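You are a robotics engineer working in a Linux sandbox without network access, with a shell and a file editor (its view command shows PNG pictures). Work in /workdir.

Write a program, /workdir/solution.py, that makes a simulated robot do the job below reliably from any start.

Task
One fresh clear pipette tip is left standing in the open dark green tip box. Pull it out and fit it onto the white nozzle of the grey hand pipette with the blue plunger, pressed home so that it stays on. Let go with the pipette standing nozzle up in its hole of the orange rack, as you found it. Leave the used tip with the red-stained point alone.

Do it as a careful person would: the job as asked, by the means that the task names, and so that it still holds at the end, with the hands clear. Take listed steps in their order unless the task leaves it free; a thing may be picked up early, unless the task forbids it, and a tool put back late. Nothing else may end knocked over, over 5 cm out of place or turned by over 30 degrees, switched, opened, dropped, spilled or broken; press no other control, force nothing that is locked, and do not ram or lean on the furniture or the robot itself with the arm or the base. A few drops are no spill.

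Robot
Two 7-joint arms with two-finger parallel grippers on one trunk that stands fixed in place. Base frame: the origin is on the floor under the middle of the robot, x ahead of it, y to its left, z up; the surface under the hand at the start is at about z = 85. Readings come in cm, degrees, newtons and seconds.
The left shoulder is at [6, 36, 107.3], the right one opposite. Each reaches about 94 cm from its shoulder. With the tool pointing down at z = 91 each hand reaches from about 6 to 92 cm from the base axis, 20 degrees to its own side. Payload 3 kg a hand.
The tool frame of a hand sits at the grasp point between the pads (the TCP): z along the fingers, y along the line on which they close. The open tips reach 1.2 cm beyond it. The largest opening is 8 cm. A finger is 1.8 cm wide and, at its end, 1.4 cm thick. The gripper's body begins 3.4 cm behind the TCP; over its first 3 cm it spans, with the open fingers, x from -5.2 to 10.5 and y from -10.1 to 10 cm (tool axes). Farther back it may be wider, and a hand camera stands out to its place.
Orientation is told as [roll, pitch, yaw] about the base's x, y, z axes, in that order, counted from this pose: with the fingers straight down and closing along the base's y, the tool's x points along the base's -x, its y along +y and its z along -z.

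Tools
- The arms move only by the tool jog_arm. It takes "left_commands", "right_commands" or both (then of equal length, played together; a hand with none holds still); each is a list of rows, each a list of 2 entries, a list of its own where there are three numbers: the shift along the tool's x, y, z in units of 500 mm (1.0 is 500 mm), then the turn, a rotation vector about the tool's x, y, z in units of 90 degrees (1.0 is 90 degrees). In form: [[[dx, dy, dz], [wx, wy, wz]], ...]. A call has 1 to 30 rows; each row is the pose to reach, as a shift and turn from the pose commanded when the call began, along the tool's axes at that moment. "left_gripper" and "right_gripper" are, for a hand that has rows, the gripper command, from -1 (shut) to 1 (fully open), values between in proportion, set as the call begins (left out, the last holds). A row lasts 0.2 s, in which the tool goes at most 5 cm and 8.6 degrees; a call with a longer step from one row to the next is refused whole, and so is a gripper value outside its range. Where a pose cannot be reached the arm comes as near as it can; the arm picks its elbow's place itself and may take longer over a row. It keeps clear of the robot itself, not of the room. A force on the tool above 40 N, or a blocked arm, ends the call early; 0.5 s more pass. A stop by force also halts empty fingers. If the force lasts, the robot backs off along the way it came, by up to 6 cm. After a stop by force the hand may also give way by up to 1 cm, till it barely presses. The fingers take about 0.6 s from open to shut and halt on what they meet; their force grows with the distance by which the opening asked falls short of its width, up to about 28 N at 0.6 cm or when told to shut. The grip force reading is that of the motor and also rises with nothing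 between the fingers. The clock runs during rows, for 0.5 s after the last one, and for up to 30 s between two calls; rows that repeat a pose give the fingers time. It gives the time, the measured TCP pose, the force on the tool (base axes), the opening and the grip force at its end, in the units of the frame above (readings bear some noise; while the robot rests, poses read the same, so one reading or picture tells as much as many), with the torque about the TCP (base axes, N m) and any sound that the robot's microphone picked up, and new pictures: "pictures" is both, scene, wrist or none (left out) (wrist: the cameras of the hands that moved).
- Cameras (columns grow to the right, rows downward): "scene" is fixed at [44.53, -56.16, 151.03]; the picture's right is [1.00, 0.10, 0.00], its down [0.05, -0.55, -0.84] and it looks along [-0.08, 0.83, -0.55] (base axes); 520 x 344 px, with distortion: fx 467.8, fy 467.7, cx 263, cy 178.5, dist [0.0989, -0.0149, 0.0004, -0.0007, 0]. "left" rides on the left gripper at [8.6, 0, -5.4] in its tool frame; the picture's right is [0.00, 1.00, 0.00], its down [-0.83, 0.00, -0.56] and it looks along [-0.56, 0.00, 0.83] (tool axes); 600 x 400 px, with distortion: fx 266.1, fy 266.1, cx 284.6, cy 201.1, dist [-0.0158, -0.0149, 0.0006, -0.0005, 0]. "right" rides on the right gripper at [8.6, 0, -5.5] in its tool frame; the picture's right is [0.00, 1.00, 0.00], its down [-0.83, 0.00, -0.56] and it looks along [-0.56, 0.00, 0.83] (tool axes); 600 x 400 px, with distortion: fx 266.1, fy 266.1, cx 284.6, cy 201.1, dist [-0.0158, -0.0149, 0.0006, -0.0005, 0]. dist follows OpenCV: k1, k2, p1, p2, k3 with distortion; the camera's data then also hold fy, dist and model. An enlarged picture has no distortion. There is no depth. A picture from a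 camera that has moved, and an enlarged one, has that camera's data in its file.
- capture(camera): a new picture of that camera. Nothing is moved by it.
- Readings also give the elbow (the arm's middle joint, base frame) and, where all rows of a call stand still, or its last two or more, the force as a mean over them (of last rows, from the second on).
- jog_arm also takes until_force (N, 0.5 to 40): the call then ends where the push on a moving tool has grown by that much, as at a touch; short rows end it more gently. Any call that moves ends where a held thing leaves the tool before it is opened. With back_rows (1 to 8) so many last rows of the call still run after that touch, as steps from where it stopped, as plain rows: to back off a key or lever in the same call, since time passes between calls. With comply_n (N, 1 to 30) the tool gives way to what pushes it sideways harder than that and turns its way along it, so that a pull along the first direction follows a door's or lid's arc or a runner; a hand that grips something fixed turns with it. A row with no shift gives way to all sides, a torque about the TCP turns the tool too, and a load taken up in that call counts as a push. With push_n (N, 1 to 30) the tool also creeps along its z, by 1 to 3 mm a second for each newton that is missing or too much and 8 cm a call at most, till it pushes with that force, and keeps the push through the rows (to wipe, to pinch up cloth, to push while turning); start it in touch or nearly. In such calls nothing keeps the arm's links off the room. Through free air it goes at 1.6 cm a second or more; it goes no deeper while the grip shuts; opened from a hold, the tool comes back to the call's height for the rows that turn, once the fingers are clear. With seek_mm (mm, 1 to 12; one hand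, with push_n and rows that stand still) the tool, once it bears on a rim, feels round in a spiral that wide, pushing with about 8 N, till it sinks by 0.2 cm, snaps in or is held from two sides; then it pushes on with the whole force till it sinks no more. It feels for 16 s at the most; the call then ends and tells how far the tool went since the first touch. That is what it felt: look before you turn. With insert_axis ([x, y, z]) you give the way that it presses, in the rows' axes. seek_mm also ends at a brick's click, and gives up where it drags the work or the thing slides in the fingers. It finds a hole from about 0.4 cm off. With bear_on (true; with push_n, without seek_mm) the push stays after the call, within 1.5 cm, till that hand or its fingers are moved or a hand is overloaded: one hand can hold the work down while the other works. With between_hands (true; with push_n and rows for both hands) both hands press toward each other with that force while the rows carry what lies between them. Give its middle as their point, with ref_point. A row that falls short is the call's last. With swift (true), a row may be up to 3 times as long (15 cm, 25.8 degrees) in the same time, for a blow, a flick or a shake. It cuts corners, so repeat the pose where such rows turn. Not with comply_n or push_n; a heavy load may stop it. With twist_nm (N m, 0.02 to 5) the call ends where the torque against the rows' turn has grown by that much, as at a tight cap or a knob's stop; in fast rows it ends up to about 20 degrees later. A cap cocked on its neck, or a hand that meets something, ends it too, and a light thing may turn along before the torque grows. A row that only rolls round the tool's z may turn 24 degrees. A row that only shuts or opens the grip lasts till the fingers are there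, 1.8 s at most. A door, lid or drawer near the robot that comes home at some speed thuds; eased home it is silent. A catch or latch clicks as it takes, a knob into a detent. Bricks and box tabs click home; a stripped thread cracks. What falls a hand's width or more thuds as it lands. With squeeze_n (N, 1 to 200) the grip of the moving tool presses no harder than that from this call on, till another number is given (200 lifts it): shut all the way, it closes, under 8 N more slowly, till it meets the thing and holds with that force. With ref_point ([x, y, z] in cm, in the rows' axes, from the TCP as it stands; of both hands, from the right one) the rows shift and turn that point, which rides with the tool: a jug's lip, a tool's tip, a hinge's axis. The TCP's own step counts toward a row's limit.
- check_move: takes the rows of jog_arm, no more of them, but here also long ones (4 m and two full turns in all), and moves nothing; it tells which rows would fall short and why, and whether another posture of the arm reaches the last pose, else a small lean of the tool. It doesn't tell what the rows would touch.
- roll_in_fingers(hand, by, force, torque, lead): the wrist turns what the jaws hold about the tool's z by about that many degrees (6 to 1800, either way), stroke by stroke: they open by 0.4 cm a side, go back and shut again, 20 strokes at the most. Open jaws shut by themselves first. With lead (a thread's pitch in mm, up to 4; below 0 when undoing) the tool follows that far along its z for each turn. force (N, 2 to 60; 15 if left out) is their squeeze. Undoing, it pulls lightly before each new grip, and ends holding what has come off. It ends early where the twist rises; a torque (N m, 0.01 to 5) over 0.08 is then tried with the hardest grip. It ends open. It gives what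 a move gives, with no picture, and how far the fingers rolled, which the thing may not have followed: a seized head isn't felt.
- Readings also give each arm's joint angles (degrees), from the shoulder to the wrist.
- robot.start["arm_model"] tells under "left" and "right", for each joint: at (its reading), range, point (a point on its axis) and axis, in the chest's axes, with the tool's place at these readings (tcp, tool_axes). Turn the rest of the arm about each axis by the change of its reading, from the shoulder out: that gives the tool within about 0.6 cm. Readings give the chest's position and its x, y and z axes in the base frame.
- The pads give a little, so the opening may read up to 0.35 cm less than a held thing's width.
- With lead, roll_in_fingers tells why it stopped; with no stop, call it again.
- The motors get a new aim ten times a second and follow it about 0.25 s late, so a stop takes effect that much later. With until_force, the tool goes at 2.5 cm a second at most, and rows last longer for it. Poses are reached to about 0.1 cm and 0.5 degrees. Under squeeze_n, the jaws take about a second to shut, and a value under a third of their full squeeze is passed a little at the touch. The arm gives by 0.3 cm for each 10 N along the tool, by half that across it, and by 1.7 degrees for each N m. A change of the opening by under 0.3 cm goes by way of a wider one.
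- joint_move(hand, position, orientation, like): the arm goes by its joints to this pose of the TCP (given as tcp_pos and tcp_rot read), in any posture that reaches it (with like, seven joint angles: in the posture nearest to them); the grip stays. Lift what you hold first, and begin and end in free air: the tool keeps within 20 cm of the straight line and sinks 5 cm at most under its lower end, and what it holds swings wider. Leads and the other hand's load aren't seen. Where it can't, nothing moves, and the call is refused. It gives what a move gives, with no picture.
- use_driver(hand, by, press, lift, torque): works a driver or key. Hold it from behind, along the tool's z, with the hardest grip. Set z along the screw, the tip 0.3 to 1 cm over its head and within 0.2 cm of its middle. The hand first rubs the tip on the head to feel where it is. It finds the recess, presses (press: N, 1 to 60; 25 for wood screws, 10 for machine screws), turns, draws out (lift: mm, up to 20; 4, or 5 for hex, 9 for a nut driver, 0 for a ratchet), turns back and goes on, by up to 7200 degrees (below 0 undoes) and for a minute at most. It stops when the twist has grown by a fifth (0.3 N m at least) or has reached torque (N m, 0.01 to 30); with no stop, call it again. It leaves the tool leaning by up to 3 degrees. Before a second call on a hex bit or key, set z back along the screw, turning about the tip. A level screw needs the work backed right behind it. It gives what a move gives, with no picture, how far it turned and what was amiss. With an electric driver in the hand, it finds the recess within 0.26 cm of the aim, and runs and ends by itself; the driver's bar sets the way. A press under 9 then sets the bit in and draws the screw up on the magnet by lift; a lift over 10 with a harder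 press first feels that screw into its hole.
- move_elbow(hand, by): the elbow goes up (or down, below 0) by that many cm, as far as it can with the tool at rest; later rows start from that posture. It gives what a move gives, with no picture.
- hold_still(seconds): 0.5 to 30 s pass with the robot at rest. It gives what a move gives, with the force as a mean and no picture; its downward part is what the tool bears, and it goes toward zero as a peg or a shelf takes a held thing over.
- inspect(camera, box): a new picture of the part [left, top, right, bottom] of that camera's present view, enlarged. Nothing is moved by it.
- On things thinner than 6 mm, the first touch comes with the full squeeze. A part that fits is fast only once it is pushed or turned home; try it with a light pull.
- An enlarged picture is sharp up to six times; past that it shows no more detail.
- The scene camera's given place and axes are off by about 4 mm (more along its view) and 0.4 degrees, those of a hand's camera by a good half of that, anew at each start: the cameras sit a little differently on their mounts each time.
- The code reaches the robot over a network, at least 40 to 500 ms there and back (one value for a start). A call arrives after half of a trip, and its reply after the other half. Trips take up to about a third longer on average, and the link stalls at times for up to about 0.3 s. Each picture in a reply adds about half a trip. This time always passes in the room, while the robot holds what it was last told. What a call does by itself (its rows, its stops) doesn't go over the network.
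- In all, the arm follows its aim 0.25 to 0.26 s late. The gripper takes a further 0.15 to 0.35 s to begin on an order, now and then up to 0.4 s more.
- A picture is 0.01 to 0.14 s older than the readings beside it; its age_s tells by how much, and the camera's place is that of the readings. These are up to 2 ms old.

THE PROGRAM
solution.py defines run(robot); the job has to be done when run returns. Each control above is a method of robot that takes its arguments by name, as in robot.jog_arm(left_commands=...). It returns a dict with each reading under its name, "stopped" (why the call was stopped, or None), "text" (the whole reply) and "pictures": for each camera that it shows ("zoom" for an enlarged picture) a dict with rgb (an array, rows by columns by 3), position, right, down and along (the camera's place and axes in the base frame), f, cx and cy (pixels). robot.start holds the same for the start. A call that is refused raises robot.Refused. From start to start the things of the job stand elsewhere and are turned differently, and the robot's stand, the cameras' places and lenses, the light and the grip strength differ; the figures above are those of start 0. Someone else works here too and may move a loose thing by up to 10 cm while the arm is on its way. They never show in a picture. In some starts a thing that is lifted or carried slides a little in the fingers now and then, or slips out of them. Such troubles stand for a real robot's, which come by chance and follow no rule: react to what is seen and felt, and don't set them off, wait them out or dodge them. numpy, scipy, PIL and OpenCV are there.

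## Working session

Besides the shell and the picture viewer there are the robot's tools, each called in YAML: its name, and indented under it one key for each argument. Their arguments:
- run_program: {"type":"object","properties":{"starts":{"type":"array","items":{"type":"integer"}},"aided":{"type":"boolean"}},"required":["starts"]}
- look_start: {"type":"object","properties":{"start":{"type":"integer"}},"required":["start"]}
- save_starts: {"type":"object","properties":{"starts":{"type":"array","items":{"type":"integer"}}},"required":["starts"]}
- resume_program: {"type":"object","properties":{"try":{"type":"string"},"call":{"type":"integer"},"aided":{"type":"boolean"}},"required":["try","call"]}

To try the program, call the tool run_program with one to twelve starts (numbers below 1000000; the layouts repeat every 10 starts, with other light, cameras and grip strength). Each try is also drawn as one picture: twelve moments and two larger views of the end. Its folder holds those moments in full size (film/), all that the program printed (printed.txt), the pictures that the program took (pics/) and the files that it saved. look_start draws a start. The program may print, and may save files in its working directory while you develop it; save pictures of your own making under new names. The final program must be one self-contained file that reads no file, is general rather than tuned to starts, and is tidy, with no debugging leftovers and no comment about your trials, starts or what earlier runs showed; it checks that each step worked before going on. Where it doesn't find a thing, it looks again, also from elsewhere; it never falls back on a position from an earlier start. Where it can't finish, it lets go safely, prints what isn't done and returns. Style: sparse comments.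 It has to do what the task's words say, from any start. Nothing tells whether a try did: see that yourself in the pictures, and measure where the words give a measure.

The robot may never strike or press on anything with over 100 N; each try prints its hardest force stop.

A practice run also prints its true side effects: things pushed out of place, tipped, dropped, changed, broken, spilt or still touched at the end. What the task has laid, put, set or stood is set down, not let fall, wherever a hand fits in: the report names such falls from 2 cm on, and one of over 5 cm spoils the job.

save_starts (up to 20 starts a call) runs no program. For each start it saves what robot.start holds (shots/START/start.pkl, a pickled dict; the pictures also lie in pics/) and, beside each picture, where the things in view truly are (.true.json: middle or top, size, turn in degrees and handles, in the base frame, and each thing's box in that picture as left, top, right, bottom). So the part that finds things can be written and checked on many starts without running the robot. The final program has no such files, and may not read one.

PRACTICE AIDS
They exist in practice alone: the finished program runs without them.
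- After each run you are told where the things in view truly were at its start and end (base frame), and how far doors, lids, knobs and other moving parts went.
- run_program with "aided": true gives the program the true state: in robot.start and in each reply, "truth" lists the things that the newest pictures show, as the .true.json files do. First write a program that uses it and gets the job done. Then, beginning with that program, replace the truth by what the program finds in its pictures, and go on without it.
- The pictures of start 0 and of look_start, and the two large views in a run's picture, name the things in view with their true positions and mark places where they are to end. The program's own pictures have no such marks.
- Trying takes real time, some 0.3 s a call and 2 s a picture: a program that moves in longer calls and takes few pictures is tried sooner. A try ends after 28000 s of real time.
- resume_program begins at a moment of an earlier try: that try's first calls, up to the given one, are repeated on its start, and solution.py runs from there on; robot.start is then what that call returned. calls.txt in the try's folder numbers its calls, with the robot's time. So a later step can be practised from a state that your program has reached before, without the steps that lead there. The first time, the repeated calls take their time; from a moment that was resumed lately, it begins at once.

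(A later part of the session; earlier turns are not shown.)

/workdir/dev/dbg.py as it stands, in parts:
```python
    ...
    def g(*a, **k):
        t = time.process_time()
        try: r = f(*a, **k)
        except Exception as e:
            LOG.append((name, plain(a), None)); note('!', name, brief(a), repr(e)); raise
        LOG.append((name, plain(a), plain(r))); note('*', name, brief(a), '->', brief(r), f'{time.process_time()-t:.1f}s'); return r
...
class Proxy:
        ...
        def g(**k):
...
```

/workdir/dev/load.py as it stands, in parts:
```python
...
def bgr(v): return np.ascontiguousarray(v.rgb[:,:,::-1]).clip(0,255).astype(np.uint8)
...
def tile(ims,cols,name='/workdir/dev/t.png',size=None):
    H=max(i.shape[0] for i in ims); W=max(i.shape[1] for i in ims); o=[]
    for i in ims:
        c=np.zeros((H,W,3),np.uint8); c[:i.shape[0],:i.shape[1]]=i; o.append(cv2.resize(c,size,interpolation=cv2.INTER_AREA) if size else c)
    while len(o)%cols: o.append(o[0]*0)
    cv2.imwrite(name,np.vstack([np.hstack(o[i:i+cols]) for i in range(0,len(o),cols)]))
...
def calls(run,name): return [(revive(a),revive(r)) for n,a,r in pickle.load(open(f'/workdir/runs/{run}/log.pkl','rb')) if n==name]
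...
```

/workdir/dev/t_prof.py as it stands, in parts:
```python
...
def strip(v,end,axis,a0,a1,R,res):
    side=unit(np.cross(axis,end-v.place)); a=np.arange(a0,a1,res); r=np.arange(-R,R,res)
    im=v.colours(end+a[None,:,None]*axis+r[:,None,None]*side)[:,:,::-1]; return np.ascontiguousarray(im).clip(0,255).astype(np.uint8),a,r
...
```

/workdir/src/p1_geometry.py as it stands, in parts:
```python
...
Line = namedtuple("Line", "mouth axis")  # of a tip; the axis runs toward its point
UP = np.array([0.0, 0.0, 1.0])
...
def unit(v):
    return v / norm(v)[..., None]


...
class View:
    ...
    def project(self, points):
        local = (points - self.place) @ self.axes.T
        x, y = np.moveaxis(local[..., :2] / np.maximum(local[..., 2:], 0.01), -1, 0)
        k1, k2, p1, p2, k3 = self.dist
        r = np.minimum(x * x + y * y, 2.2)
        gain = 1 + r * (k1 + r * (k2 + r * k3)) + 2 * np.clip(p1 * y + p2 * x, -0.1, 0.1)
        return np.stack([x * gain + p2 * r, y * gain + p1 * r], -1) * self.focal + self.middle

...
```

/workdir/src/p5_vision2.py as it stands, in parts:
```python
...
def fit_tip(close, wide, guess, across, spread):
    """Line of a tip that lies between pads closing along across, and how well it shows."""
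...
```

run_program:
  starts: [6,11,14,16,17,18,19,20,21,22,23,24]
  aided: true

```text
start 6: the program ran to its end; ended at 348 s after 227 calls; force stops 0; side effects: none; picture: runs/021_start6/film.png
truly, at the start (base frame, cm): hand pipette middle [46.0, -1.6, 96.7], turned -90.0 degrees; glass vial middle [67.0, -22.9, 94.3], turned -101.0 degrees; glass vial middle [67.0, -26.1, 94.3], turned -77.0 degrees; glass vial middle [71.1, -13.2, 94.3], turned -67.0 degrees; glass vial middle [71.1, -16.4, 94.3], turned -93.0 degrees; glass vial middle [71.1, -19.7, 94.3], turned -69.0 degrees; vial rack middle [70.1, -18.5, 93.0], turned -90.0 degrees; glass vial middle [71.1, -21.3, 94.3], turned -82.0 degrees; glass vial middle [73.2, -16.4, 94.3], turned -90.0 degrees; glass vial middle [73.2, -18.0, 94.3], turned -103.0 degrees; fresh pipette tip middle [62.2, 23.0, 91.2], turned -90.0 degrees; tube rack middle [46.0, -10.0, 87.7], turned -90.0 degrees; glass vial middle [73.2, -19.7, 94.3], turned -66.0 degrees; sample pot cap middle [61.9, -34.6, 90.1], turned -90.0 degrees; used pipette tip middle [56.7, -25.7, 85.3], turned -160.0 degrees; tip box middle [64.6, 28.2, 89.5], turned -90.0 degrees
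truly, at the end (base frame, cm): hand pipette middle [46.1, -1.4, 96.7], turned -90.0 degrees; fresh pipette tip middle [46.0, -1.3, 109.6], turned -41.0 degrees; tube rack middle [46.0, -10.0, 87.7], turned -90.0 degrees; glass vial middle [67.0, -11.6, 94.3], turned -110.0 degrees; glass vial middle [67.0, -13.2, 94.3], turned -73.0 degrees; glass vial middle [69.1, -11.6, 94.3], turned -107.0 degrees; glass vial middle [71.1, -13.2, 94.3], turned -67.0 degrees; tip box middle [64.6, 28.2, 89.5], turned -90.0 degrees; glass vial middle [71.1, -16.4, 94.3], turned -93.0 degrees; vial rack middle [70.1, -18.5, 93.0], turned -90.0 degrees; glass vial middle [71.1, -19.7, 94.3], turned -69.0 degrees; glass vial middle [73.2, -16.4, 94.3], turned -90.0 degrees; glass vial middle [71.1, -21.3, 94.3], turned -82.0 degrees; glass vial middle [73.2, -18.0, 94.3], turned -103.0 degrees; glass vial middle [67.0, -26.1, 94.3], turned -77.0 degrees; glass vial middle [73.2, -19.7, 94.3], turned -66.0 degrees
truly, parts that move: tip box lid turns from 0 (shut) to 115 (open) degrees: 110 at the start, 110 to 110.1 on the way, 110.1 at the end

start 11: the program ran to its end; ended at 255 s after 174 calls; force stops 0; side effects: none; picture: runs/021_start11/film.png
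truly, at the start (base frame, cm): hand pipette middle [46.0, -1.6, 96.7], turned -90.0 degrees; glass vial middle [67.0, -13.2, 94.3], turned -73.0 degrees; glass vial middle [67.0, -14.8, 94.3], turned -86.0 degrees; glass vial middle [67.0, -11.6, 94.3], turned -110.0 degrees; glass vial middle [67.0, -16.4, 94.3], turned -99.0 degrees; glass vial middle [67.0, -18.0, 94.3], turned -62.0 degrees; glass vial middle [69.1, -13.2, 94.3], turned -70.0 degrees; glass vial middle [69.1, -14.8, 94.3], turned -83.0 degrees; glass vial middle [69.1, -11.6, 94.3], turned -107.0 degrees; glass vial middle [69.1, -16.4, 94.3], turned -96.0 degrees; glass vial middle [67.0, -19.7, 94.3], turned -75.0 degrees; glass vial middle [69.1, -18.0, 94.3], turned -109.0 degrees; glass vial middle [67.0, -21.3, 94.3], turned -88.0 degrees; glass vial middle [69.1, -19.7, 94.3], turned -72.0 degrees; glass vial middle [71.1, -13.2, 94.3], turned -67.0 degrees; glass vial middle [71.1, -11.6, 94.3], turned -104.0 degrees
truly, at the end (base frame, cm): hand pipette middle [46.0, -1.5, 96.7], turned -90.0 degrees; fresh pipette tip middle [46.0, -1.4, 109.6], turned -61.0 degrees; tube rack middle [46.0, -10.0, 87.7], turned -90.0 degrees; glass vial middle [67.0, -11.6, 94.3], turned -110.0 degrees; glass vial middle [67.0, -13.2, 94.3], turned -73.0 degrees; glass vial middle [69.1, -11.6, 94.3], turned -107.0 degrees; glass vial middle [67.0, -14.8, 94.3], turned -86.0 degrees; glass vial middle [69.1, -19.7, 94.3], turned -72.0 degrees; tip box middle [64.6, 28.2, 89.5], turned -90.0 degrees; vial rack middle [70.1, -18.5, 93.0], turned -90.0 degrees; used pipette tip middle [56.7, -25.7, 85.3], turned -160.0 degrees; tip box lid middle [73.5, 28.3, 96.7], turned to 110.1 degrees (shut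 0.0, open 115.0); sample pot cap middle [61.9, -34.6, 90.1], turned -90.0 degrees
truly, parts that move: tip box lid turns from 0 (shut) to 115 (open) degrees: 110 at the start, 110 to 110.1 on the way, 110.1 at the end; shaker table slides from -3 (shut) to 3 (open) mm: 0 at the start, 0 to 0 on the way, 0 at the end; shaker dial turns from 0 (shut) to 140 (open) degrees: 0 at the start, 0 to 0 on the way, 0 at the end; pump switch turns from 0 (shut) to 24 (open) degrees: -0 at the start, -0 to -0 on the way, -0 at the end; pump speed dial turns from 0 (shut) to 180 (open) degrees: 120 at the start, 120 to 120 on the way, 120 at the end

start 14: the program ran to its end; ended at 289 s after 204 calls; force stops 0; side effects: none; picture: runs/021_start14/film.png
truly, at the start (base frame, cm): hand pipette middle [46.0, -1.6, 96.7], turned -90.0 degrees; fresh pipette tip middle [62.2, 23.0, 91.2], turned -90.0 degrees; glass vial middle [67.0, -13.2, 94.3], turned -73.0 degrees; glass vial middle [67.0, -16.4, 94.3], turned -99.0 degrees; glass vial middle [67.0, -18.0, 94.3], turned -62.0 degrees; glass vial middle [69.1, -11.6, 94.3], turned -107.0 degrees; tube rack middle [46.0, -10.0, 87.7], turned -90.0 degrees; glass vial middle [69.1, -13.2, 94.3], turned -70.0 degrees; glass vial middle [69.1, -14.8, 94.3], turned -83.0 degrees; glass vial middle [69.1, -16.4, 94.3], turned -96.0 degrees; glass vial middle [69.1, -18.0, 94.3], turned -109.0 degrees; glass vial middle [71.1, -11.6, 94.3], turned -104.0 degrees; dispensing stand middle [46.0, 47.5, 98.0], turned -90.0 degrees; glass vial middle [71.1, -13.2, 94.3], turned -67.0 degrees; glass vial middle [67.0, -22.9, 94.3], turned -101.0 degrees; glass vial middle [69.1, -19.7, 94.3], turned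 -72.0 degrees
truly, at the end (base frame, cm): hand pipette middle [46.0, -1.5, 96.7], turned -90.0 degrees; fresh pipette tip middle [46.1, -1.6, 109.6], turned -41.0 degrees; tube rack middle [46.0, -10.0, 87.7], turned -90.0 degrees; glass vial middle [67.0, -11.6, 94.3], turned -110.0 degrees; glass vial middle [67.0, -13.2, 94.3], turned -73.0 degrees; glass vial middle [69.1, -11.6, 94.3], turned -107.0 degrees; glass vial middle [69.1, -13.2, 94.3], turned -70.0 degrees; glass vial middle [67.0, -16.4, 94.3], turned -99.0 degrees; glass vial middle [69.1, -14.8, 94.3], turned -83.0 degrees; glass vial middle [71.1, -11.6, 94.3], turned -104.0 degrees; glass vial middle [71.1, -13.2, 94.3], turned -67.0 degrees; glass vial middle [69.1, -16.4, 94.3], turned -96.0 degrees; glass vial middle [71.1, -14.8, 94.3], turned -80.0 degrees; glass vial middle [69.1, -18.0, 94.3], turned -109.0 degrees; tip box middle [64.6, 28.1, 89.5], turned -90.0 degrees; glass vial middle [73.2, -13.2, 94.3], turned -64.0 degrees
truly, parts that move: tip box lid turns from 0 (shut) to 115 (open) degrees: 110 at the start, 110 to 110.1 on the way, 110.1 at the end

start 16: the program ran to its end; ended at 253 s after 177 calls; force stops 0; side effects: none; picture: runs/021_start16/film.png
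truly, at the start (base frame, cm): hand pipette middle [46.0, -1.6, 96.7], turned -90.0 degrees; glass vial middle [67.0, -16.4, 94.3], turned -99.0 degrees; glass vial middle [67.0, -14.8, 94.3], turned -86.0 degrees; glass vial middle [67.0, -18.0, 94.3], turned -62.0 degrees; glass vial middle [67.0, -19.6, 94.3], turned -75.0 degrees; glass vial middle [67.0, -11.5, 94.3], turned -110.0 degrees; glass vial middle [67.0, -22.9, 94.3], turned -101.0 degrees; tube rack middle [46.0, -10.0, 87.7], turned -90.0 degrees; glass vial middle [67.0, -24.5, 94.3], turned -64.0 degrees; glass vial middle [69.1, -14.8, 94.3], turned -83.0 degrees; glass vial middle [69.1, -18.0, 94.3], turned -109.0 degrees; glass vial middle [69.1, -13.2, 94.3], turned -70.0 degrees; glass vial middle [69.1, -19.6, 94.3], turned -72.0 degrees; glass vial middle [67.0, -26.1, 94.3], turned -77.0 degrees; glass vial middle [69.1, -11.5, 94.3], turned -107.0 degrees; glass vial middle [69.1, -21.3, 94.3], turned -85.0 degrees
truly, at the end (base frame, cm): hand pipette middle [45.9, -1.5, 96.7], turned -90.0 degrees; fresh pipette tip middle [45.9, -1.5, 109.6], turned -61.0 degrees; tube rack middle [46.0, -10.0, 87.7], turned -90.0 degrees; glass vial middle [67.0, -11.5, 94.3], turned -110.0 degrees; glass vial middle [67.0, -13.2, 94.3], turned -73.0 degrees; glass vial middle [69.1, -11.5, 94.3], turned -107.0 degrees; glass vial middle [67.0, -14.8, 94.3], turned -86.0 degrees; glass vial middle [69.1, -13.2, 94.3], turned -70.0 degrees; glass vial middle [67.0, -16.4, 94.3], turned -99.0 degrees; glass vial middle [69.1, -14.8, 94.3], turned -83.0 degrees; glass vial middle [71.1, -11.5, 94.3], turned -104.0 degrees; glass vial middle [67.0, -18.0, 94.3], turned -62.0 degrees; glass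 vial middle [71.1, -13.2, 94.3], turned -67.0 degrees; glass vial middle [67.0, -19.6, 94.3], turned -75.0 degrees; glass vial middle [71.1, -14.8, 94.3], turned -80.0 degrees; glass vial middle [69.1, -18.0, 94.3], turned -109.0 degrees
truly, parts that move: tip box lid turns from 0 (shut) to 115 (open) degrees: 110 at the start, 110 to 110.1 on the way, 110.1 at the end

start 17: the program ran to its end; ended at 251 s after 178 calls; force stops 0; side effects: none; picture: runs/021_start17/film.png
truly, at the start (base frame, cm): hand pipette middle [46.0, -1.6, 96.7], turned -90.0 degrees; glass vial middle [67.0, -22.9, 94.3], turned -101.0 degrees; glass vial middle [67.0, -21.3, 94.3], turned -88.0 degrees; glass vial middle [67.0, -24.5, 94.3], turned -64.0 degrees; glass vial middle [67.0, -19.7, 94.3], turned -75.0 degrees; glass vial middle [67.0, -26.1, 94.3], turned -77.0 degrees; glass vial middle [69.1, -21.3, 94.3], turned -85.0 degrees; glass vial middle [67.0, -18.0, 94.3], turned -62.0 degrees; glass vial middle [69.1, -19.7, 94.3], turned -72.0 degrees; glass vial middle [69.1, -18.0, 94.3], turned -109.0 degrees; glass vial middle [71.1, -21.3, 94.3], turned -82.0 degrees; glass vial middle [67.0, -16.4, 94.3], turned -99.0 degrees; glass vial middle [71.1, -19.7, 94.3], turned -69.0 degrees; glass vial middle [69.1, -16.4, 94.3], turned -96.0 degrees; glass vial middle [71.1, -18.0, 94.3], turned -106.0 degrees; glass vial middle [67.0, -14.8, 94.3], turned -86.0 degrees
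truly, at the end (base frame, cm): hand pipette middle [46.0, -1.7, 96.7], turned -90.0 degrees; fresh pipette tip middle [46.0, -1.8, 109.6], turned -41.0 degrees; tube rack middle [46.0, -10.0, 87.7], turned -90.0 degrees; glass vial middle [67.0, -11.6, 94.3], turned -110.0 degrees; glass vial middle [67.0, -13.2, 94.3], turned -73.0 degrees; tip box middle [64.6, 28.2, 89.5], turned -90.0 degrees; glass vial middle [73.2, -13.2, 94.3], turned -64.0 degrees; vial rack middle [70.1, -18.5, 93.0], turned -90.0 degrees; used pipette tip middle [56.7, -25.7, 85.3], turned -160.0 degrees; tip box lid middle [73.5, 28.2, 96.7], turned to 110.1 degrees (shut 0.0, open 115.0); sample pot cap middle [61.9, -34.6, 90.1], turned -90.0 degrees
truly, parts that move: tip box lid turns from 0 (shut) to 115 (open) degrees: 110 at the start, 110 to 110.1 on the way, 110.1 at the end; shaker table slides from -3 (shut) to 3 (open) mm: 0 at the start, 0 to 0 on the way, 0 at the end; shaker dial turns from 0 (shut) to 140 (open) degrees: 0 at the start, 0 to 0 on the way, 0 at the end; pump switch turns from 0 (shut) to 24 (open) degrees: -0 at the start, -0 to -0 on the way, -0 at the end

start 18: the program ran to its end; ended at 340 s after 234 calls; force stops 0; side effects: none; picture: runs/021_start18/film.png
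truly, at the start (base frame, cm): hand pipette middle [66.8, -26.6, 96.7], turned -135.0 degrees; tube rack middle [60.8, -32.5, 87.7], turned -135.0 degrees; sample pot cap middle [54.7, -61.2, 90.1], turned -135.0 degrees; glass vial middle [67.7, -55.4, 94.3], turned -133.0 degrees; used pipette tip middle [57.3, -51.2, 85.3], turned 155.0 degrees; glass vial middle [68.9, -54.2, 94.3], turned -120.0 degrees; glass vial middle [70.0, -53.1, 94.3], turned -107.0 degrees; glass vial middle [71.2, -51.9, 94.3], turned -144.0 degrees
truly, at the end (base frame, cm): hand pipette middle [66.7, -26.4, 96.7], turned -134.0 degrees; fresh pipette tip middle [66.5, -26.9, 109.7], turned -155.0 degrees; tube rack middle [60.8, -32.5, 87.7], turned -135.0 degrees; glass vial middle [71.2, -51.9, 94.3], turned -144.0 degrees; tip box middle [101.0, -18.6, 89.5], turned -135.0 degrees; vial rack middle [71.8, -55.6, 93.0], turned -135.0 degrees; tip box lid middle [107.3, -24.9, 96.7], turned to 110.0 degrees (shut 0.0, open 115.0); sample pot cap middle [54.7, -61.2, 90.1], turned -135.0 degrees
truly, parts that move: tip box lid turns from 0 (shut) to 115 (open) degrees: 110 at the start, 110 to 110 on the way, 110 at the end; shaker table slides from -3 (shut) to 3 (open) mm: 0 at the start, 0 to 0 on the way, 0 at the end; pump switch turns from 0 (shut) to 24 (open) degrees: -0 at the start, -0 to -0 on the way, -0 at the end; pump speed dial turns from 0 (shut) to 180 (open) degrees: 120 at the start, 120 to 120 on the way, 120 at the end; shaker dial turns from 0 (shut) to 140 (open) degrees: 0 at the start, 0 to 0 on the way, 0 at the end

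start 19: the program ran to its end; ended at 274 s after 177 calls; force stops 0; side effects: none; picture: runs/021_start19/film.png
truly, at the start (base frame, cm): hand pipette middle [46.0, -1.6, 96.7], turned -90.0 degrees; tube rack middle [46.0, -10.0, 87.7], turned -90.0 degrees; fresh pipette tip middle [62.2, 23.0, 91.2], turned -90.0 degrees; vial rack middle [70.1, -18.5, 93.0], turned -90.0 degrees
truly, at the end (base frame, cm): hand pipette middle [45.8, -1.5, 96.7], turned -90.0 degrees; fresh pipette tip middle [45.8, -1.5, 109.6], turned -63.0 degrees; tube rack middle [46.0, -10.0, 87.7], turned -90.0 degrees; glass vial middle [67.0, -11.5, 94.3], turned -110.0 degrees; glass vial middle [67.0, -13.2, 94.3], turned -73.0 degrees; glass vial middle [67.0, -14.8, 94.3], turned -86.0 degrees; tip box middle [64.6, 28.3, 89.5], turned -90.0 degrees; vial rack middle [70.1, -18.5, 93.0], turned -90.0 degrees; tip box lid middle [73.5, 28.2, 96.6], turned to 110.7 degrees (shut 0.0, open 115.0)
truly, parts that move: tip box lid turns from 0 (shut) to 115 (open) degrees: 110 at the start, 110 to 110.7 on the way, 110.7 at the end; shaker table slides from -3 (shut) to 3 (open) mm: 0 at the start, 0 to 0 on the way, 0 at the end; pump switch turns from 0 (shut) to 24 (open) degrees: -0 at the start, -0 to -0 on the way, -0 at the end; pump speed dial turns from 0 (shut) to 180 (open) degrees: 120 at the start, 120 to 120 on the way, 120 at the end

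start 20: the program ran to its end; ended at 134 s after 79 calls; force stops 0; side effects: none; picture: runs/021_start20/film.png
truly, at the start (base frame, cm): hand pipette middle [46.0, -1.6, 96.7], turned -90.0 degrees; glass vial middle [67.0, -13.2, 94.3], turned -73.0 degrees; glass vial middle [67.0, -11.5, 94.3], turned -110.0 degrees; glass vial middle [67.0, -14.8, 94.3], turned -86.0 degrees; glass vial middle [67.0, -16.4, 94.3], turned -99.0 degrees; glass vial middle [67.0, -18.0, 94.3], turned -62.0 degrees; glass vial middle [67.0, -19.6, 94.3], turned -75.0 degrees; tube rack middle [46.0, -10.0, 87.7], turned -90.0 degrees; glass vial middle [67.0, -21.3, 94.3], turned -88.0 degrees; glass vial middle [69.1, -13.2, 94.3], turned -70.0 degrees; glass vial middle [69.1, -11.5, 94.3], turned -107.0 degrees; glass vial middle [69.1, -14.8, 94.3], turned -83.0 degrees; glass vial middle [67.0, -22.9, 94.3], turned -101.0 degrees; glass vial middle [69.1, -16.4, 94.3], turned -96.0 degrees; glass vial middle [69.1, -18.0, 94.3], turned -109.0 degrees; glass vial middle [69.1, -19.6, 94.3], turned -72.0 degrees
truly, at the end (base frame, cm): hand pipette middle [46.0, -1.6, 96.7], turned -90.0 degrees; fresh pipette tip middle [62.3, 22.9, 91.2], turned -113.0 degrees; tip box lid middle [73.5, 28.3, 96.7], turned to 110.1 degrees (shut 0.0, open 115.0); tip box middle [64.6, 28.2, 89.5], turned -90.0 degrees; carboy middle [75.4, 46.7, 101.7], turned -90.0 degrees; carboy cap middle [75.4, 46.7, 103.4], turned -90.0 degrees; dispensing stand middle [46.0, 47.5, 98.0], turned -90.0 degrees; pump inlet hose middle [89.1, 43.0, 113.2]; pump outlet hose middle [72.6, 53.9, 93.4]; pipette plunger middle [46.0, -1.6, 85.7], slid to -0.0 (shut 0.0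, open 1.4); glass vial middle [67.0, -11.5, 94.3], turned -110.0 degrees; glass vial middle [69.1, -11.5, 94.3], turned -107.0 degrees; glass vial middle [67.0, -13.2, 94.3], turned -73.0 degrees; glass vial middle [69.1, -13.2, 94.3], turned -70.0 degrees; conical tube middle [97.4, 25.8, 91.1], turned 90.0 degrees; conical tube middle [97.4, 29.0, 91.1], turned 90.0 degrees
truly, parts that move: tip box lid turns from 0 (shut) to 115 (open) degrees: 110 at the start, 110 to 110.1 on the way, 110.1 at the end; pipette plunger slides from 0 (shut) to 14 (open) mm: -0 at the start, -0 to -0 on the way, -0 at the end
self.name} arm was stopped: {reply['stopped']}")
<run_path>.Trouble: the right arm was stopped: stopped in row 9 (right hand): the held thing left the tool; the commanded pose is now the measured one

start 21: the program ran to its end; ended at 265 s after 177 calls; force stops 0; side effects: none; picture: runs/021_start21/film.png
truly, at the start (base frame, cm): hand pipette middle [46.0, -1.6, 96.7], turned -90.0 degrees; fresh pipette tip middle [62.2, 23.0, 91.2], turned -90.0 degrees; glass vial middle [67.0, -19.6, 94.3], turned -75.0 degrees; tube rack middle [46.0, -10.0, 87.7], turned -90.0 degrees; glass vial middle [67.0, -22.9, 94.3], turned -101.0 degrees; glass vial middle [67.0, -24.5, 94.3], turned -64.0 degrees; glass vial middle [67.0, -26.1, 94.3], turned -77.0 degrees; vial rack middle [70.1, -18.5, 93.0], turned -90.0 degrees; tip box middle [64.6, 28.2, 89.5], turned -90.0 degrees; glass vial middle [73.2, -13.2, 94.3], turned -64.0 degrees; glass vial middle [73.2, -21.3, 94.3], turned -79.0 degrees; dispensing stand middle [46.0, 47.5, 98.0], turned -90.0 degrees
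truly, at the end (base frame, cm): hand pipette middle [46.0, -1.6, 96.7], turned -90.0 degrees; fresh pipette tip middle [45.9, -1.6, 109.6], turned -61.0 degrees; tube rack middle [46.0, -10.0, 87.7], turned -90.0 degrees; glass vial middle [67.0, -11.5, 94.3], turned -110.0 degrees; glass vial middle [71.1, -11.5, 94.3], turned -104.0 degrees; tip box middle [64.5, 28.2, 89.5], turned -90.0 degrees; glass vial middle [73.2, -13.2, 94.3], turned -64.0 degrees; vial rack middle [70.1, -18.5, 93.0], turned -90.0 degrees; used pipette tip middle [56.7, -25.7, 85.3], turned -160.0 degrees; glass vial middle [73.2, -21.3, 94.3], turned -79.0 degrees; tip box lid middle [73.4, 28.2, 96.7], turned to 110.0 degrees (shut 0.0, open 115.0); sample pot cap middle [61.9, -34.6, 90.1], turned -90.0 degrees; sample pot middle [61.9, -34.6, 87.7], turned -90.0 degrees
truly, parts that move: tip box lid turns from 0 (shut) to 115 (open) degrees: 110 at the start, 110 to 110 on the way, 110 at the end; shaker table slides from -3 (shut) to 3 (open) mm: 0 at the start, 0 to 0 on the way, 0 at the end; pump switch turns from 0 (shut) to 24 (open) degrees: -0 at the start, -0 to -0 on the way, -0 at the end

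start 22: the program ran to its end; ended at 469 s after 288 calls; force stops 0; side effects: none; picture: runs/021_start22/film.png
truly, at the start (base frame, cm): hand pipette middle [66.8, -26.6, 96.7], turned -135.0 degrees; sample pot cap middle [54.7, -61.2, 90.1], turned -135.0 degrees; glass vial middle [71.2, -51.9, 94.3], turned -144.0 degrees; tube rack middle [60.8, -32.5, 87.7], turned -135.0 degrees; glass vial middle [72.3, -50.8, 94.3], turned -131.0 degrees; used pipette tip middle [57.3, -51.2, 85.3], turned 155.0 degrees; glass vial middle [73.4, -49.6, 94.3], turned -118.0 degrees; glass vial middle [72.6, -53.4, 94.3], turned -141.0 degrees; sample pot middle [54.7, -61.2, 87.7], turned -135.0 degrees; glass vial middle [74.6, -48.5, 94.3], turned -155.0 degrees; glass vial middle [73.7, -52.2, 94.3], turned -128.0 degrees; vial rack middle [71.8, -55.6, 93.0], turned -135.0 degrees; glass vial middle [74.9, -51.1, 94.3], turned -115.0 degrees; glass vial middle [74.1, -54.8, 94.3], turned -138.0 degrees; glass vial middle [76.0, -49.9, 94.3], turned -152.0 degrees; glass vial middle [75.2, -53.7, 94.3], turned -125.0 degrees
truly, at the end (base frame, cm): hand pipette middle [66.7, -26.6, 96.7], turned -135.0 degrees; fresh pipette tip middle [66.7, -26.8, 109.6], turned -81.0 degrees; tube rack middle [60.8, -32.5, 87.7], turned -135.0 degrees; tip box middle [101.0, -18.6, 89.5], turned -135.0 degrees; vial rack middle [71.8, -55.6, 93.0], turned -135.0 degrees; tip box lid middle [107.2, -24.9, 96.7], turned to 110.1 degrees (shut 0.0, open 115.0)
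truly, parts that move: tip box lid turns from 0 (shut) to 115 (open) degrees: 110 at the start, 110 to 110.1 on the way, 110.1 at the end; shaker table slides from -3 (shut) to 3 (open) mm: 0 at the start, 0 to 0 on the way, 0 at the end; pump switch turns from 0 (shut) to 24 (open) degrees: -0 at the start, -0 to -0 on the way, -0 at the end; pump speed dial turns from 0 (shut) to 180 (open) degrees: 120 at the start, 120 to 120 on the way, 120 at the end; shaker dial turns from 0 (shut) to 140 (open) degrees: 0 at the start, 0 to 0 on the way, 0 at the end

start 23: the program ran to its end; ended at 237 s after 175 calls; force stops 0; side effects: none; picture: runs/021_start23/film.png
truly, at the start (base frame, cm): hand pipette middle [46.0, -1.6, 96.7], turned -90.0 degrees; tube rack middle [46.0, -10.0, 87.7], turned -90.0 degrees; vial rack middle [70.1, -18.5, 93.0], turned -90.0 degrees; sample pot cap middle [61.9, -34.6, 90.1], turned -90.0 degrees; used pipette tip middle [56.7, -25.7, 85.3], turned -160.0 degrees; fresh pipette tip middle [62.2, 23.0, 91.2], turned -90.0 degrees
truly, at the end (base frame, cm): hand pipette middle [45.9, -1.5, 96.7], turned -90.0 degrees; fresh pipette tip middle [45.9, -1.5, 109.6], turned -60.0 degrees; tube rack middle [46.0, -10.0, 87.7], turned -90.0 degrees; glass vial middle [67.0, -11.6, 94.3], turned -110.0 degrees; glass vial middle [67.0, -13.2, 94.3], turned -73.0 degrees; glass vial middle [69.1, -11.6, 94.3], turned -107.0 degrees; glass vial middle [67.0, -14.8, 94.3], turned -86.0 degrees; tip box middle [64.6, 28.3, 89.5], turned -90.0 degrees; vial rack middle [70.1, -18.5, 93.0], turned -90.0 degrees; tip box lid middle [73.5, 28.2, 96.7], turned to 110.3 degrees (shut 0.0, open 115.0)
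truly, parts that move: tip box lid turns from 0 (shut) to 115 (open) degrees: 110 at the start, 110 to 110.3 on the way, 110.3 at the end; shaker table slides from -3 (shut) to 3 (open) mm: 0 at the start, 0 to 0 on the way, 0 at the end; pump switch turns from 0 (shut) to 24 (open) degrees: -0 at the start, -0 to -0 on the way, -0 at the end; pump speed dial turns from 0 (shut) to 180 (open) degrees: 120 at the start, 120 to 120 on the way, 120 at the end

start 24: the program ran to its end; ended at 359 s after 227 calls; force stops 0; side effects: none; picture: runs/021_start24/film.png
truly, at the start (base frame, cm): hand pipette middle [46.0, -1.6, 96.7], turned -90.0 degrees; glass vial middle [67.0, -14.8, 94.3], turned -86.0 degrees; glass vial middle [67.0, -19.7, 94.3], turned -75.0 degrees; glass vial middle [69.1, -14.8, 94.3], turned -83.0 degrees; glass vial middle [69.1, -16.4, 94.3], turned -96.0 degrees; glass vial middle [67.0, -21.3, 94.3], turned -88.0 degrees; glass vial middle [69.1, -19.7, 94.3], turned -72.0 degrees; glass vial middle [67.0, -22.9, 94.3], turned -101.0 degrees; glass vial middle [69.1, -21.3, 94.3], turned -85.0 degrees; glass vial middle [71.1, -16.4, 94.3], turned -93.0 degrees; glass vial middle [71.1, -13.2, 94.3], turned -67.0 degrees; glass vial middle [71.1, -18.0, 94.3], turned -106.0 degrees; glass vial middle [71.1, -11.6, 94.3], turned -104.0 degrees; glass vial middle [67.0, -24.5, 94.3], turned -64.0 degrees; glass vial middle [71.1, -19.7, 94.3], turned -69.0 degrees; glass vial middle [67.0, -26.1, 94.3], turned -77.0 degrees
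truly, at the end (base frame, cm): hand pipette middle [46.0, -1.5, 96.7], turned -90.0 degrees; fresh pipette tip middle [46.0, -1.4, 109.6], turned -41.0 degrees; tube rack middle [46.0, -10.0, 87.7], turned -90.0 degrees; glass vial middle [67.0, -11.6, 94.3], turned -110.0 degrees; glass vial middle [67.0, -13.2, 94.3], turned -73.0 degrees; glass vial middle [71.1, -11.6, 94.3], turned -104.0 degrees; tip box middle [64.6, 28.2, 89.5], turned -90.0 degrees; vial rack middle [70.1, -18.5, 93.0], turned -90.0 degrees; used pipette tip middle [56.7, -25.7, 85.3], turned -160.0 degrees; tip box lid middle [73.5, 28.2, 96.7], turned to 110.0 degrees (shut 0.0, open 115.0); sample pot cap middle [61.9, -34.6, 90.1], turned -90.0 degrees
truly, parts that move: tip box lid turns from 0 (shut) to 115 (open) degrees: 110 at the start, 110 to 110 on the way, 110 at the end; shaker table slides from -3 (shut) to 3 (open) mm: 0 at the start, 0 to 0 on the way, 0 at the end; shaker dial turns from 0 (shut) to 140 (open) degrees: 0 at the start, 0 to 0 on the way, 0 at the end
```

```bash
cd /workdir; cat > dev/sum.sh <<'E'
#!/bin/bash
for d in "$@"; do echo -n "${d#runs/}: "; grep -E "^[0-9]+ [0-9.]+ .* right .* w 0\.[0-9]+" -o $d/notes.txt | awk '{w=$NF; if (w-p>0.025||p-w>0.025) printf "%s@%s:%s  ", $1,$2,w; p=w}'; echo -n " looks $(grep -c fit_nozzle $d/notes.txt) tilt"; grep -B1 fit_nozzle $d/notes.txt | grep -oE "fresh.*" | grep -oE "[0-9]+\)" | tr -d ')' | tr '\n' ' '; grep -oE "heard: .*" $d/notes.txt | cut -c8- | tr '\n' ' '; echo; done
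E
bash dev/sum.sh runs/021_*; grep -E "^7[0-9] " runs/021_start20/notes.txt | cut -c1-200; grep find_mouth runs/021_start20/notes.txt | tail -1
```

```text
021_start11: 77@113.6:0.88   looks 2 tilt0 0 snap 
021_start14: 78@110.0:0.87   looks 4 tilt2 2 2 2 snap 
021_start16: 78@110.7:0.86   looks 2 tilt1 1 snap 
021_start17: 78@107.4:0.87  83@116.8:0.83   looks 2 tilt1 1 snap 
021_start18: 78@109.0:0.88   looks 6 tilt13 13 12 12 12 12 snap 
021_start19: 77@119.8:0.87   looks 2 tilt1 1 snap 
021_start20: 77@129.1:0.85  79@133.5:0.0   looks 0 tilt
021_start21: 78@117.3:0.89   looks 2 tilt0 0 snap 
021_start22: 79@125.6:0.88  82@133.0:0.84   looks 10 tilt2 2 2 2 3 3 3 3 3 3 snap 
021_start23: 77@102.4:0.86   looks 2 tilt1 0 snap 
021_start24: 77@123.4:0.88   looks 6 tilt1 1 1 1 1 1 snap 
021_start6: 77@118.3:0.9  89@136.1:0.85   looks 6 tilt2 2 2 2 2 2 snap 
71 117.8 jog_a right [62.49, 13.17, 108.78] F [0.1, -0.5, -0.8] w 3.53 [17, 26, 22, 92, 40, 44, -82]  
72 119.0 joint right [62.22, 18.55, 107.76] F [-0.2, 0.4, 0.1] w 3.53 [16, 34, 28, 87, 49, 39, -91] off 1 
73 120.4 joint right [62.21, 22.66, 106.76] F [-0.8, 0.6, -0.8] w 3.53 [16, 40, 35, 83, 59, 34, -100] off 1 
74 123.1 jog_a right [62.17, 22.82, 97.65] F [0.3, 0.5, 0.0] w 3.53 [15, 49, 37, 83, 62, 30, -110]  
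75 125.0 jog_a right [62.3, 22.69, 96.74] F [-0.4, 0.3, 0.0] w 3.53 [15, 50, 37, 83, 62, 29, -110]  
76 127.1 jog_a right [62.15, 22.71, 95.81] F [-0.6, 0.5, -0.3] w 3.53 [15, 51, 37, 83, 62, 29, -112]  
77 129.1 jog_a right [62.15, 22.71, 95.83] F [-0.1, 1.5, 0.7] w 0.85 [15, 51, 37, 83, 62, 29, -111]  
78 131.0 jog_a right [62.09, 22.68, 97.67] F [0.1, -0.3, 0.5] w 0.85 [14, 49, 37, 83, 62, 29, -110]  
79 133.5 jog_a right [62.19, 22.66, 105.51] F [0.1, -0.1, 0.2] w 0.0 [14, 42, 36, 84, 58, 32, -101]  stopped in row 9 (right hand): the held thing left the tool; the commanded pose is now the measured
* find_mouth (view P[64.61 28.35 94.1 ]az90) -> [62.23 23.12 95.7 ] 0.0s
```

```bash
cd /workdir; cat > dev/t_e.py <<'E'
exec(open('/workdir/dev/load.py').read())
import re
for run in sys.argv[1:]:
    L=open(f'/workdir/runs/{run}/notes.txt').read().split('\n'); N=calls(run,'fit_nozzle'); T=calls(run,'fit_tip'); k=-1; o=''; print(run); prev=None
    for l in L:
        if 'truth' in l: tr={n:np.array(c) for n,c,t in eval(l.strip()[6:])}
        if 'fit_nozzle' in l:
            if o: print('     ',o)
            o=''; k+=1; noz=N[k][1][0]; a,(fit,q)=T[k]; ac=a[3]; g=a[2]; fw=unit(np.cross(ac,UP)); fw*=np.sign(fw@(noz-a[0].place)); B=np.array([ac,fw,UP]); off=g.mouth-p
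            if k%2: print('  noz',B@(noz-tr['hand ']-9.2*UP),f'q{N[k][1][1]:.1f} fit-guess',B@(fit.mouth-g.mouth),f't{np.degrees(fit.axis@fw):.1f} q{q:.2f} truth-guess',B@(tr['fresh']-g.mouth-4.4*g.axis))
        m=re.match(r'\d+ [\d.]+ \w+ right (\[.*?\]) F (\[.*?\])',l)
        if m:
            p,F=np.array(eval(m.group(1))),eval(m.group(2))
            if k>=0 and k%2 and F[2]>2.5 and 'S' not in o: e=B@(p+off-noz); o+=f'({e[0]:.2f} {e[1]:.2f} {e[2]:.2f} F{F[2]:.0f}) '
            if 'snap' in l: o+='S'
    print('     ',o)
E
python dev/t_e.py 021_start{14,22,24,6,18,11,23}
```

```text
021_start14
  noz [ 0.03 -0.06  0.03] q2.8 fit-guess [ 0.01 -0.17 -0.03] t-0.9 q1.58 truth-guess [-0.   -0.3  -0.02]
      (-0.01 -0.08 -0.24 F5) (0.08 0.01 -0.28 F8) (0.07 0.01 -0.28 F8) (0.07 0.07 -0.42 F13) 
  noz [ 0.05 -0.03 -0.01] q2.9 fit-guess [ 0.01 -0.17 -0.03] t-1.0 q1.60 truth-guess [-0.02 -0.25 -0.06]
      (0.07 -0.01 -0.18 F3) (0.06 0.05 -0.28 F4) (0.02 0.00 -0.35 F3) (0.06 0.03 -0.49 F6) (0.01 0.05 -0.60 F3) S
021_start22
  noz [ 0.05 -0.39  0.23] q2.4 fit-guess [ 0.01 -0.26  0.  ] t-0.8 q1.35 truth-guess [-0.03 -0.34 -0.04]
      (0.03 0.08 -0.46 F5) (0.05 0.12 -0.50 F7) (0.04 0.13 -0.56 F10) (-0.07 0.13 -0.59 F12) (-0.02 0.13 -0.71 F15) 
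  noz [ 0.03 -0.32  0.22] q2.5 fit-guess [ 0.01 -0.23  0.01] t-0.9 q1.35 truth-guess [ 0.05 -0.31  0.02]
      (-0.04 -0.04 -0.43 F5) (-0.02 -0.00 -0.50 F7) (-0.02 -0.02 -0.52 F8) (-0.06 -0.05 -0.58 F12) (0.06 0.06 -0.63 F14) 
  noz [ 0.05 -0.34  0.22] q2.5 fit-guess [ 0.02 -0.26 -0.  ] t-1.6 q1.38 truth-guess [-0.03 -0.41  0.02]
      (-0.04 0.19 -0.39 F3) (-0.03 0.21 -0.43 F4) (0.01 0.24 -0.48 F7) (0.01 0.28 -0.54 F10) (0.01 0.29 -0.53 F10) (0.02 0.28 -0.62 F14) 
  noz [ 0.03 -0.33  0.23] q2.5 fit-guess [ 0.01 -0.25 -0.  ] t-1.7 q1.39 truth-guess [-0.   -0.36 -0.02]
  noz [-0.   -0.27  0.22] q2.5 fit-guess [ 0.02 -0.27 -0.  ] t-1.7 q1.35 truth-guess [ 0.02 -0.43 -0.02]
      (-0.03 0.51 -0.43 F3) (-0.02 0.50 -0.50 F4) (-0.00 0.52 -0.61 F6) (-0.01 0.45 -0.71 F6) (-0.03 0.46 -0.96 F6) S
021_start24
  noz [ 0.03 -0.1   0.08] q2.7 fit-guess [ 0.03 -0.39 -0.01] t2.7 q1.45 truth-guess [ 0.   -0.25  0.01]
      (0.04 0.06 -0.24 F5) (0.03 0.08 -0.32 F8) (-0.00 0.09 -0.37 F11) (-0.00 0.09 -0.41 F15) 
  noz [ 0.03 -0.08  0.06] q2.6 fit-guess [ 0.03 -0.38 -0.01] t2.5 q1.41 truth-guess [-0.01 -0.16  0.01]
      (0.02 0.03 -0.15 F3) (0.03 0.06 -0.21 F6) (0.04 0.08 -0.27 F7) (0.01 0.07 -0.31 F10) (0.07 0.15 -0.39 F13) 
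  noz [ 0.02 -0.1   0.08] q2.7 fit-guess [ 0.03 -0.39 -0.01] t2.6 q1.44 truth-guess [-0.03 -0.21  0.01]
      (-0.04 0.27 -0.29 F3) (-0.03 0.29 -0.38 F4) (-0.03 0.29 -0.47 F4) (-0.01 0.30 -0.56 F6) (-0.01 0.29 -0.75 F5) S
021_start6
  noz [-0.01 -0.07  0.02] q2.9 fit-guess [-0.   -0.42 -0.04] t2.4 q1.55 truth-guess [ 0.05 -0.19 -0.09]
      (-0.01 0.08 -0.17 F4) (-0.04 0.16 -0.16 F6) (-0.06 0.13 -0.25 F8) (-0.04 0.13 -0.31 F12) (-0.05 0.21 -0.40 F15) 
  noz [-0.01 -0.02  0.01] q2.9 fit-guess [-0.   -0.43 -0.03] t2.8 q1.54 truth-guess [-0.03 -0.24 -0.09]
      (0.03 0.16 -0.12 F4) (0.15 0.20 -0.21 F7) (0.11 0.16 -0.23 F9) (0.10 0.18 -0.29 F11) (0.08 0.14 -0.35 F15) 
  noz [-0.01 -0.02  0.02] q2.9 fit-guess [-0.   -0.4  -0.04] t2.5 q1.53 truth-guess [ 0.01 -0.21 -0.09]
      (0.06 0.26 -0.27 F4) (0.10 0.28 -0.40 F4) (0.03 0.29 -0.55 F7) (0.01 0.23 -0.71 F5) S
021_start18
  noz [-0.06 -0.22  0.25] q2.8 fit-guess [-0.01  0.08  0.16] t-11.9 q1.21 truth-guess [-0.01 -1.42 -0.18]
  noz [-0.06 -0.08 -0.02] q2.9 fit-guess [-0.01  0.07  0.1 ] t-11.5 q1.15 truth-guess [ 0.01 -1.47 -0.23]
      (-0.05 0.07 -0.16 F3) (0.04 0.05 -0.20 F5) (0.03 0.07 -0.28 F8) (0.02 0.07 -0.34 F9) (0.04 0.13 -0.38 F13) 
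  noz [-0.01 -0.04 -0.04] q2.8 fit-guess [ 0.02 -0.5  -0.15] t-11.2 q1.70 truth-guess [ 0.01 -1.41 -0.3 ]
      (-0.00 0.31 -0.10 F4) (-0.03 0.27 -0.10 F3) (-0.03 0.26 -0.23 F5) (-0.00 0.30 -0.33 F6) (-0.01 0.33 -0.41 F7) (-0.01 0.35 -0.54 F7) S
021_start11
  noz [ 0.09 -0.16  0.1 ] q2.9 fit-guess [ 0.01 -0.1  -0.17] t1.4 q1.74 truth-guess [ 0.03  0.01 -0.23]
      (0.01 0.02 -0.18 F3) (0.02 0.04 -0.27 F3) (0.02 0.03 -0.37 F6) (0.03 0.08 -0.59 F5) S
021_start23
  noz [-0.03 -0.08  0.1 ] q2.7 fit-guess [ 0.03 -0.3   0.12] t-2.2 q1.43 truth-guess [ 0.   -0.11  0.06]
      (0.06 0.02 -0.24 F4) (0.01 0.08 -0.33 F4) (-0.01 0.01 -0.50 F7) (0.05 0.01 -0.72 F5) S
```

```bash
cd /workdir; cat > dev/t_f.py <<'E'
exec(open('/workdir/dev/load.py').read())
for s in (6,11,14,16,17,18,19,21,22,23,24):
    T=calls(f'021_start{s}','fit_tip'); a,(fit,q)=T[-2]; close,cone,g,ac,_=a
    fw=unit(np.cross(ac,UP)); fw*=np.sign(fw@(g.mouth-close.place)); o=''; t0=time.time()
    for df,da,dt in ((0,0,0),(.5,0,.2),(-.5,.3,.2),(.4,-.4,-.25),(-.4,-.3,-.1),(0,.6,0)):
        L,q2=fit_tip(close,cone,Line(fit.mouth+df*fw+da*UP,unit(fit.axis+dt*fw)),ac,.35)
        o+=f' | {(L.mouth-fit.mouth)@fw:+.2f} {np.degrees((L.axis-fit.axis)@fw):+.0f} {q2:.2f}'
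    print(s,f'q{q:.2f}',o,f'final q{T[-1][1][1]:.2f} {(time.time()-t0)/6:.1f}s')
E
python dev/t_f.py
```

```text
6 q1.53  | -0.03 +0 1.57 | -0.03 +0 1.55 | -0.04 +0 1.55 | +0.33 -5 1.36 | -0.04 +0 1.56 | -0.04 +0 1.56 final q1.06 0.7s
11 q1.74  | -0.00 +0 1.75 | -0.00 -0 1.73 | -0.00 +0 1.73 | +0.01 -0 1.72 | +0.00 -0 1.74 | +0.00 +0 1.74 final q1.30 0.9s
14 q1.60  | -0.00 +0 1.61 | -0.00 +0 1.58 | -0.92 +14 1.17 | +0.41 -9 1.35 | -0.11 -12 1.27 | -0.11 -12 1.26 final q1.19 0.8s
16 q1.21  | +0.09 -3 1.25 | +0.00 -0 1.21 | -0.45 +8 1.34 | +0.10 -3 1.22 | +0.02 -1 1.21 | +0.09 -1 1.23 final q0.99 0.8s
17 q1.33  | -0.01 +0 1.35 | -0.01 +0 1.34 | -0.01 +0 1.33 | +0.98 -22 1.22 | -0.01 +0 1.35 | -0.01 +0 1.35 final q0.98 0.8s
18 q1.70  | +0.00 -0 1.84 | +0.00 -0 1.81 | -0.00 +0 1.81 | +0.00 -0 1.80 | +0.00 -0 1.82 | +0.00 -0 1.82 final q1.68 0.8s
19 q1.31  | -0.00 -0 1.33 | -0.00 -0 1.30 | -0.01 +0 1.30 | +0.00 -0 1.29 | -0.00 -0 1.31 | -0.00 +0 1.31 final q0.73 0.8s
21 q1.59  | -0.00 +0 1.60 | -0.00 +0 1.57 | -0.00 +0 1.57 | +0.42 -9 1.41 | -0.00 +0 1.58 | -0.00 -0 1.58 final q1.21 0.8s
22 q1.35  | +0.38 -8 1.29 | +0.38 -8 1.26 | -0.05 +1 1.35 | +0.38 -8 1.30 | -0.04 +1 1.36 | -0.05 +1 1.36 final q1.33 0.8s
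23 q1.43  | +0.13 +4 1.49 | +0.39 -7 1.35 | -0.00 +0 1.43 | +0.39 -7 1.38 | +0.39 -7 1.36 | +0.13 +4 1.47 final q1.13 0.8s
24 q1.44  | -0.01 +0 1.48 | -0.01 +0 1.45 | -0.01 +0 1.45 | +0.03 -16 1.15 | -0.01 +0 1.46 | -0.01 +0 1.46 final q0.96 0.9s
```

```bash
cd /workdir; cat > dev/t_g.py <<'E'
exec(open('/workdir/dev/load.py').read())
rows=[[],[],[]]
for s in (16,23,22,19,17,14):
    T=calls(f'021_start{s}','fit_tip'); a,(fit,q)=T[-2]; close,cone,g,ac,_=a
    for r,v,p in ((0,cone,fit.mouth+7*fit.axis),(1,close,fit.mouth),(2,T[-1][0][0],T[-1][0][2].mouth)):
        u=int(v.project(p)[0]); rows[r].append(bgr(v)[:,u-100:u+100])
tile(sum(rows,[]),6)
E
python dev/t_g.py
```

```text
(no output)
```

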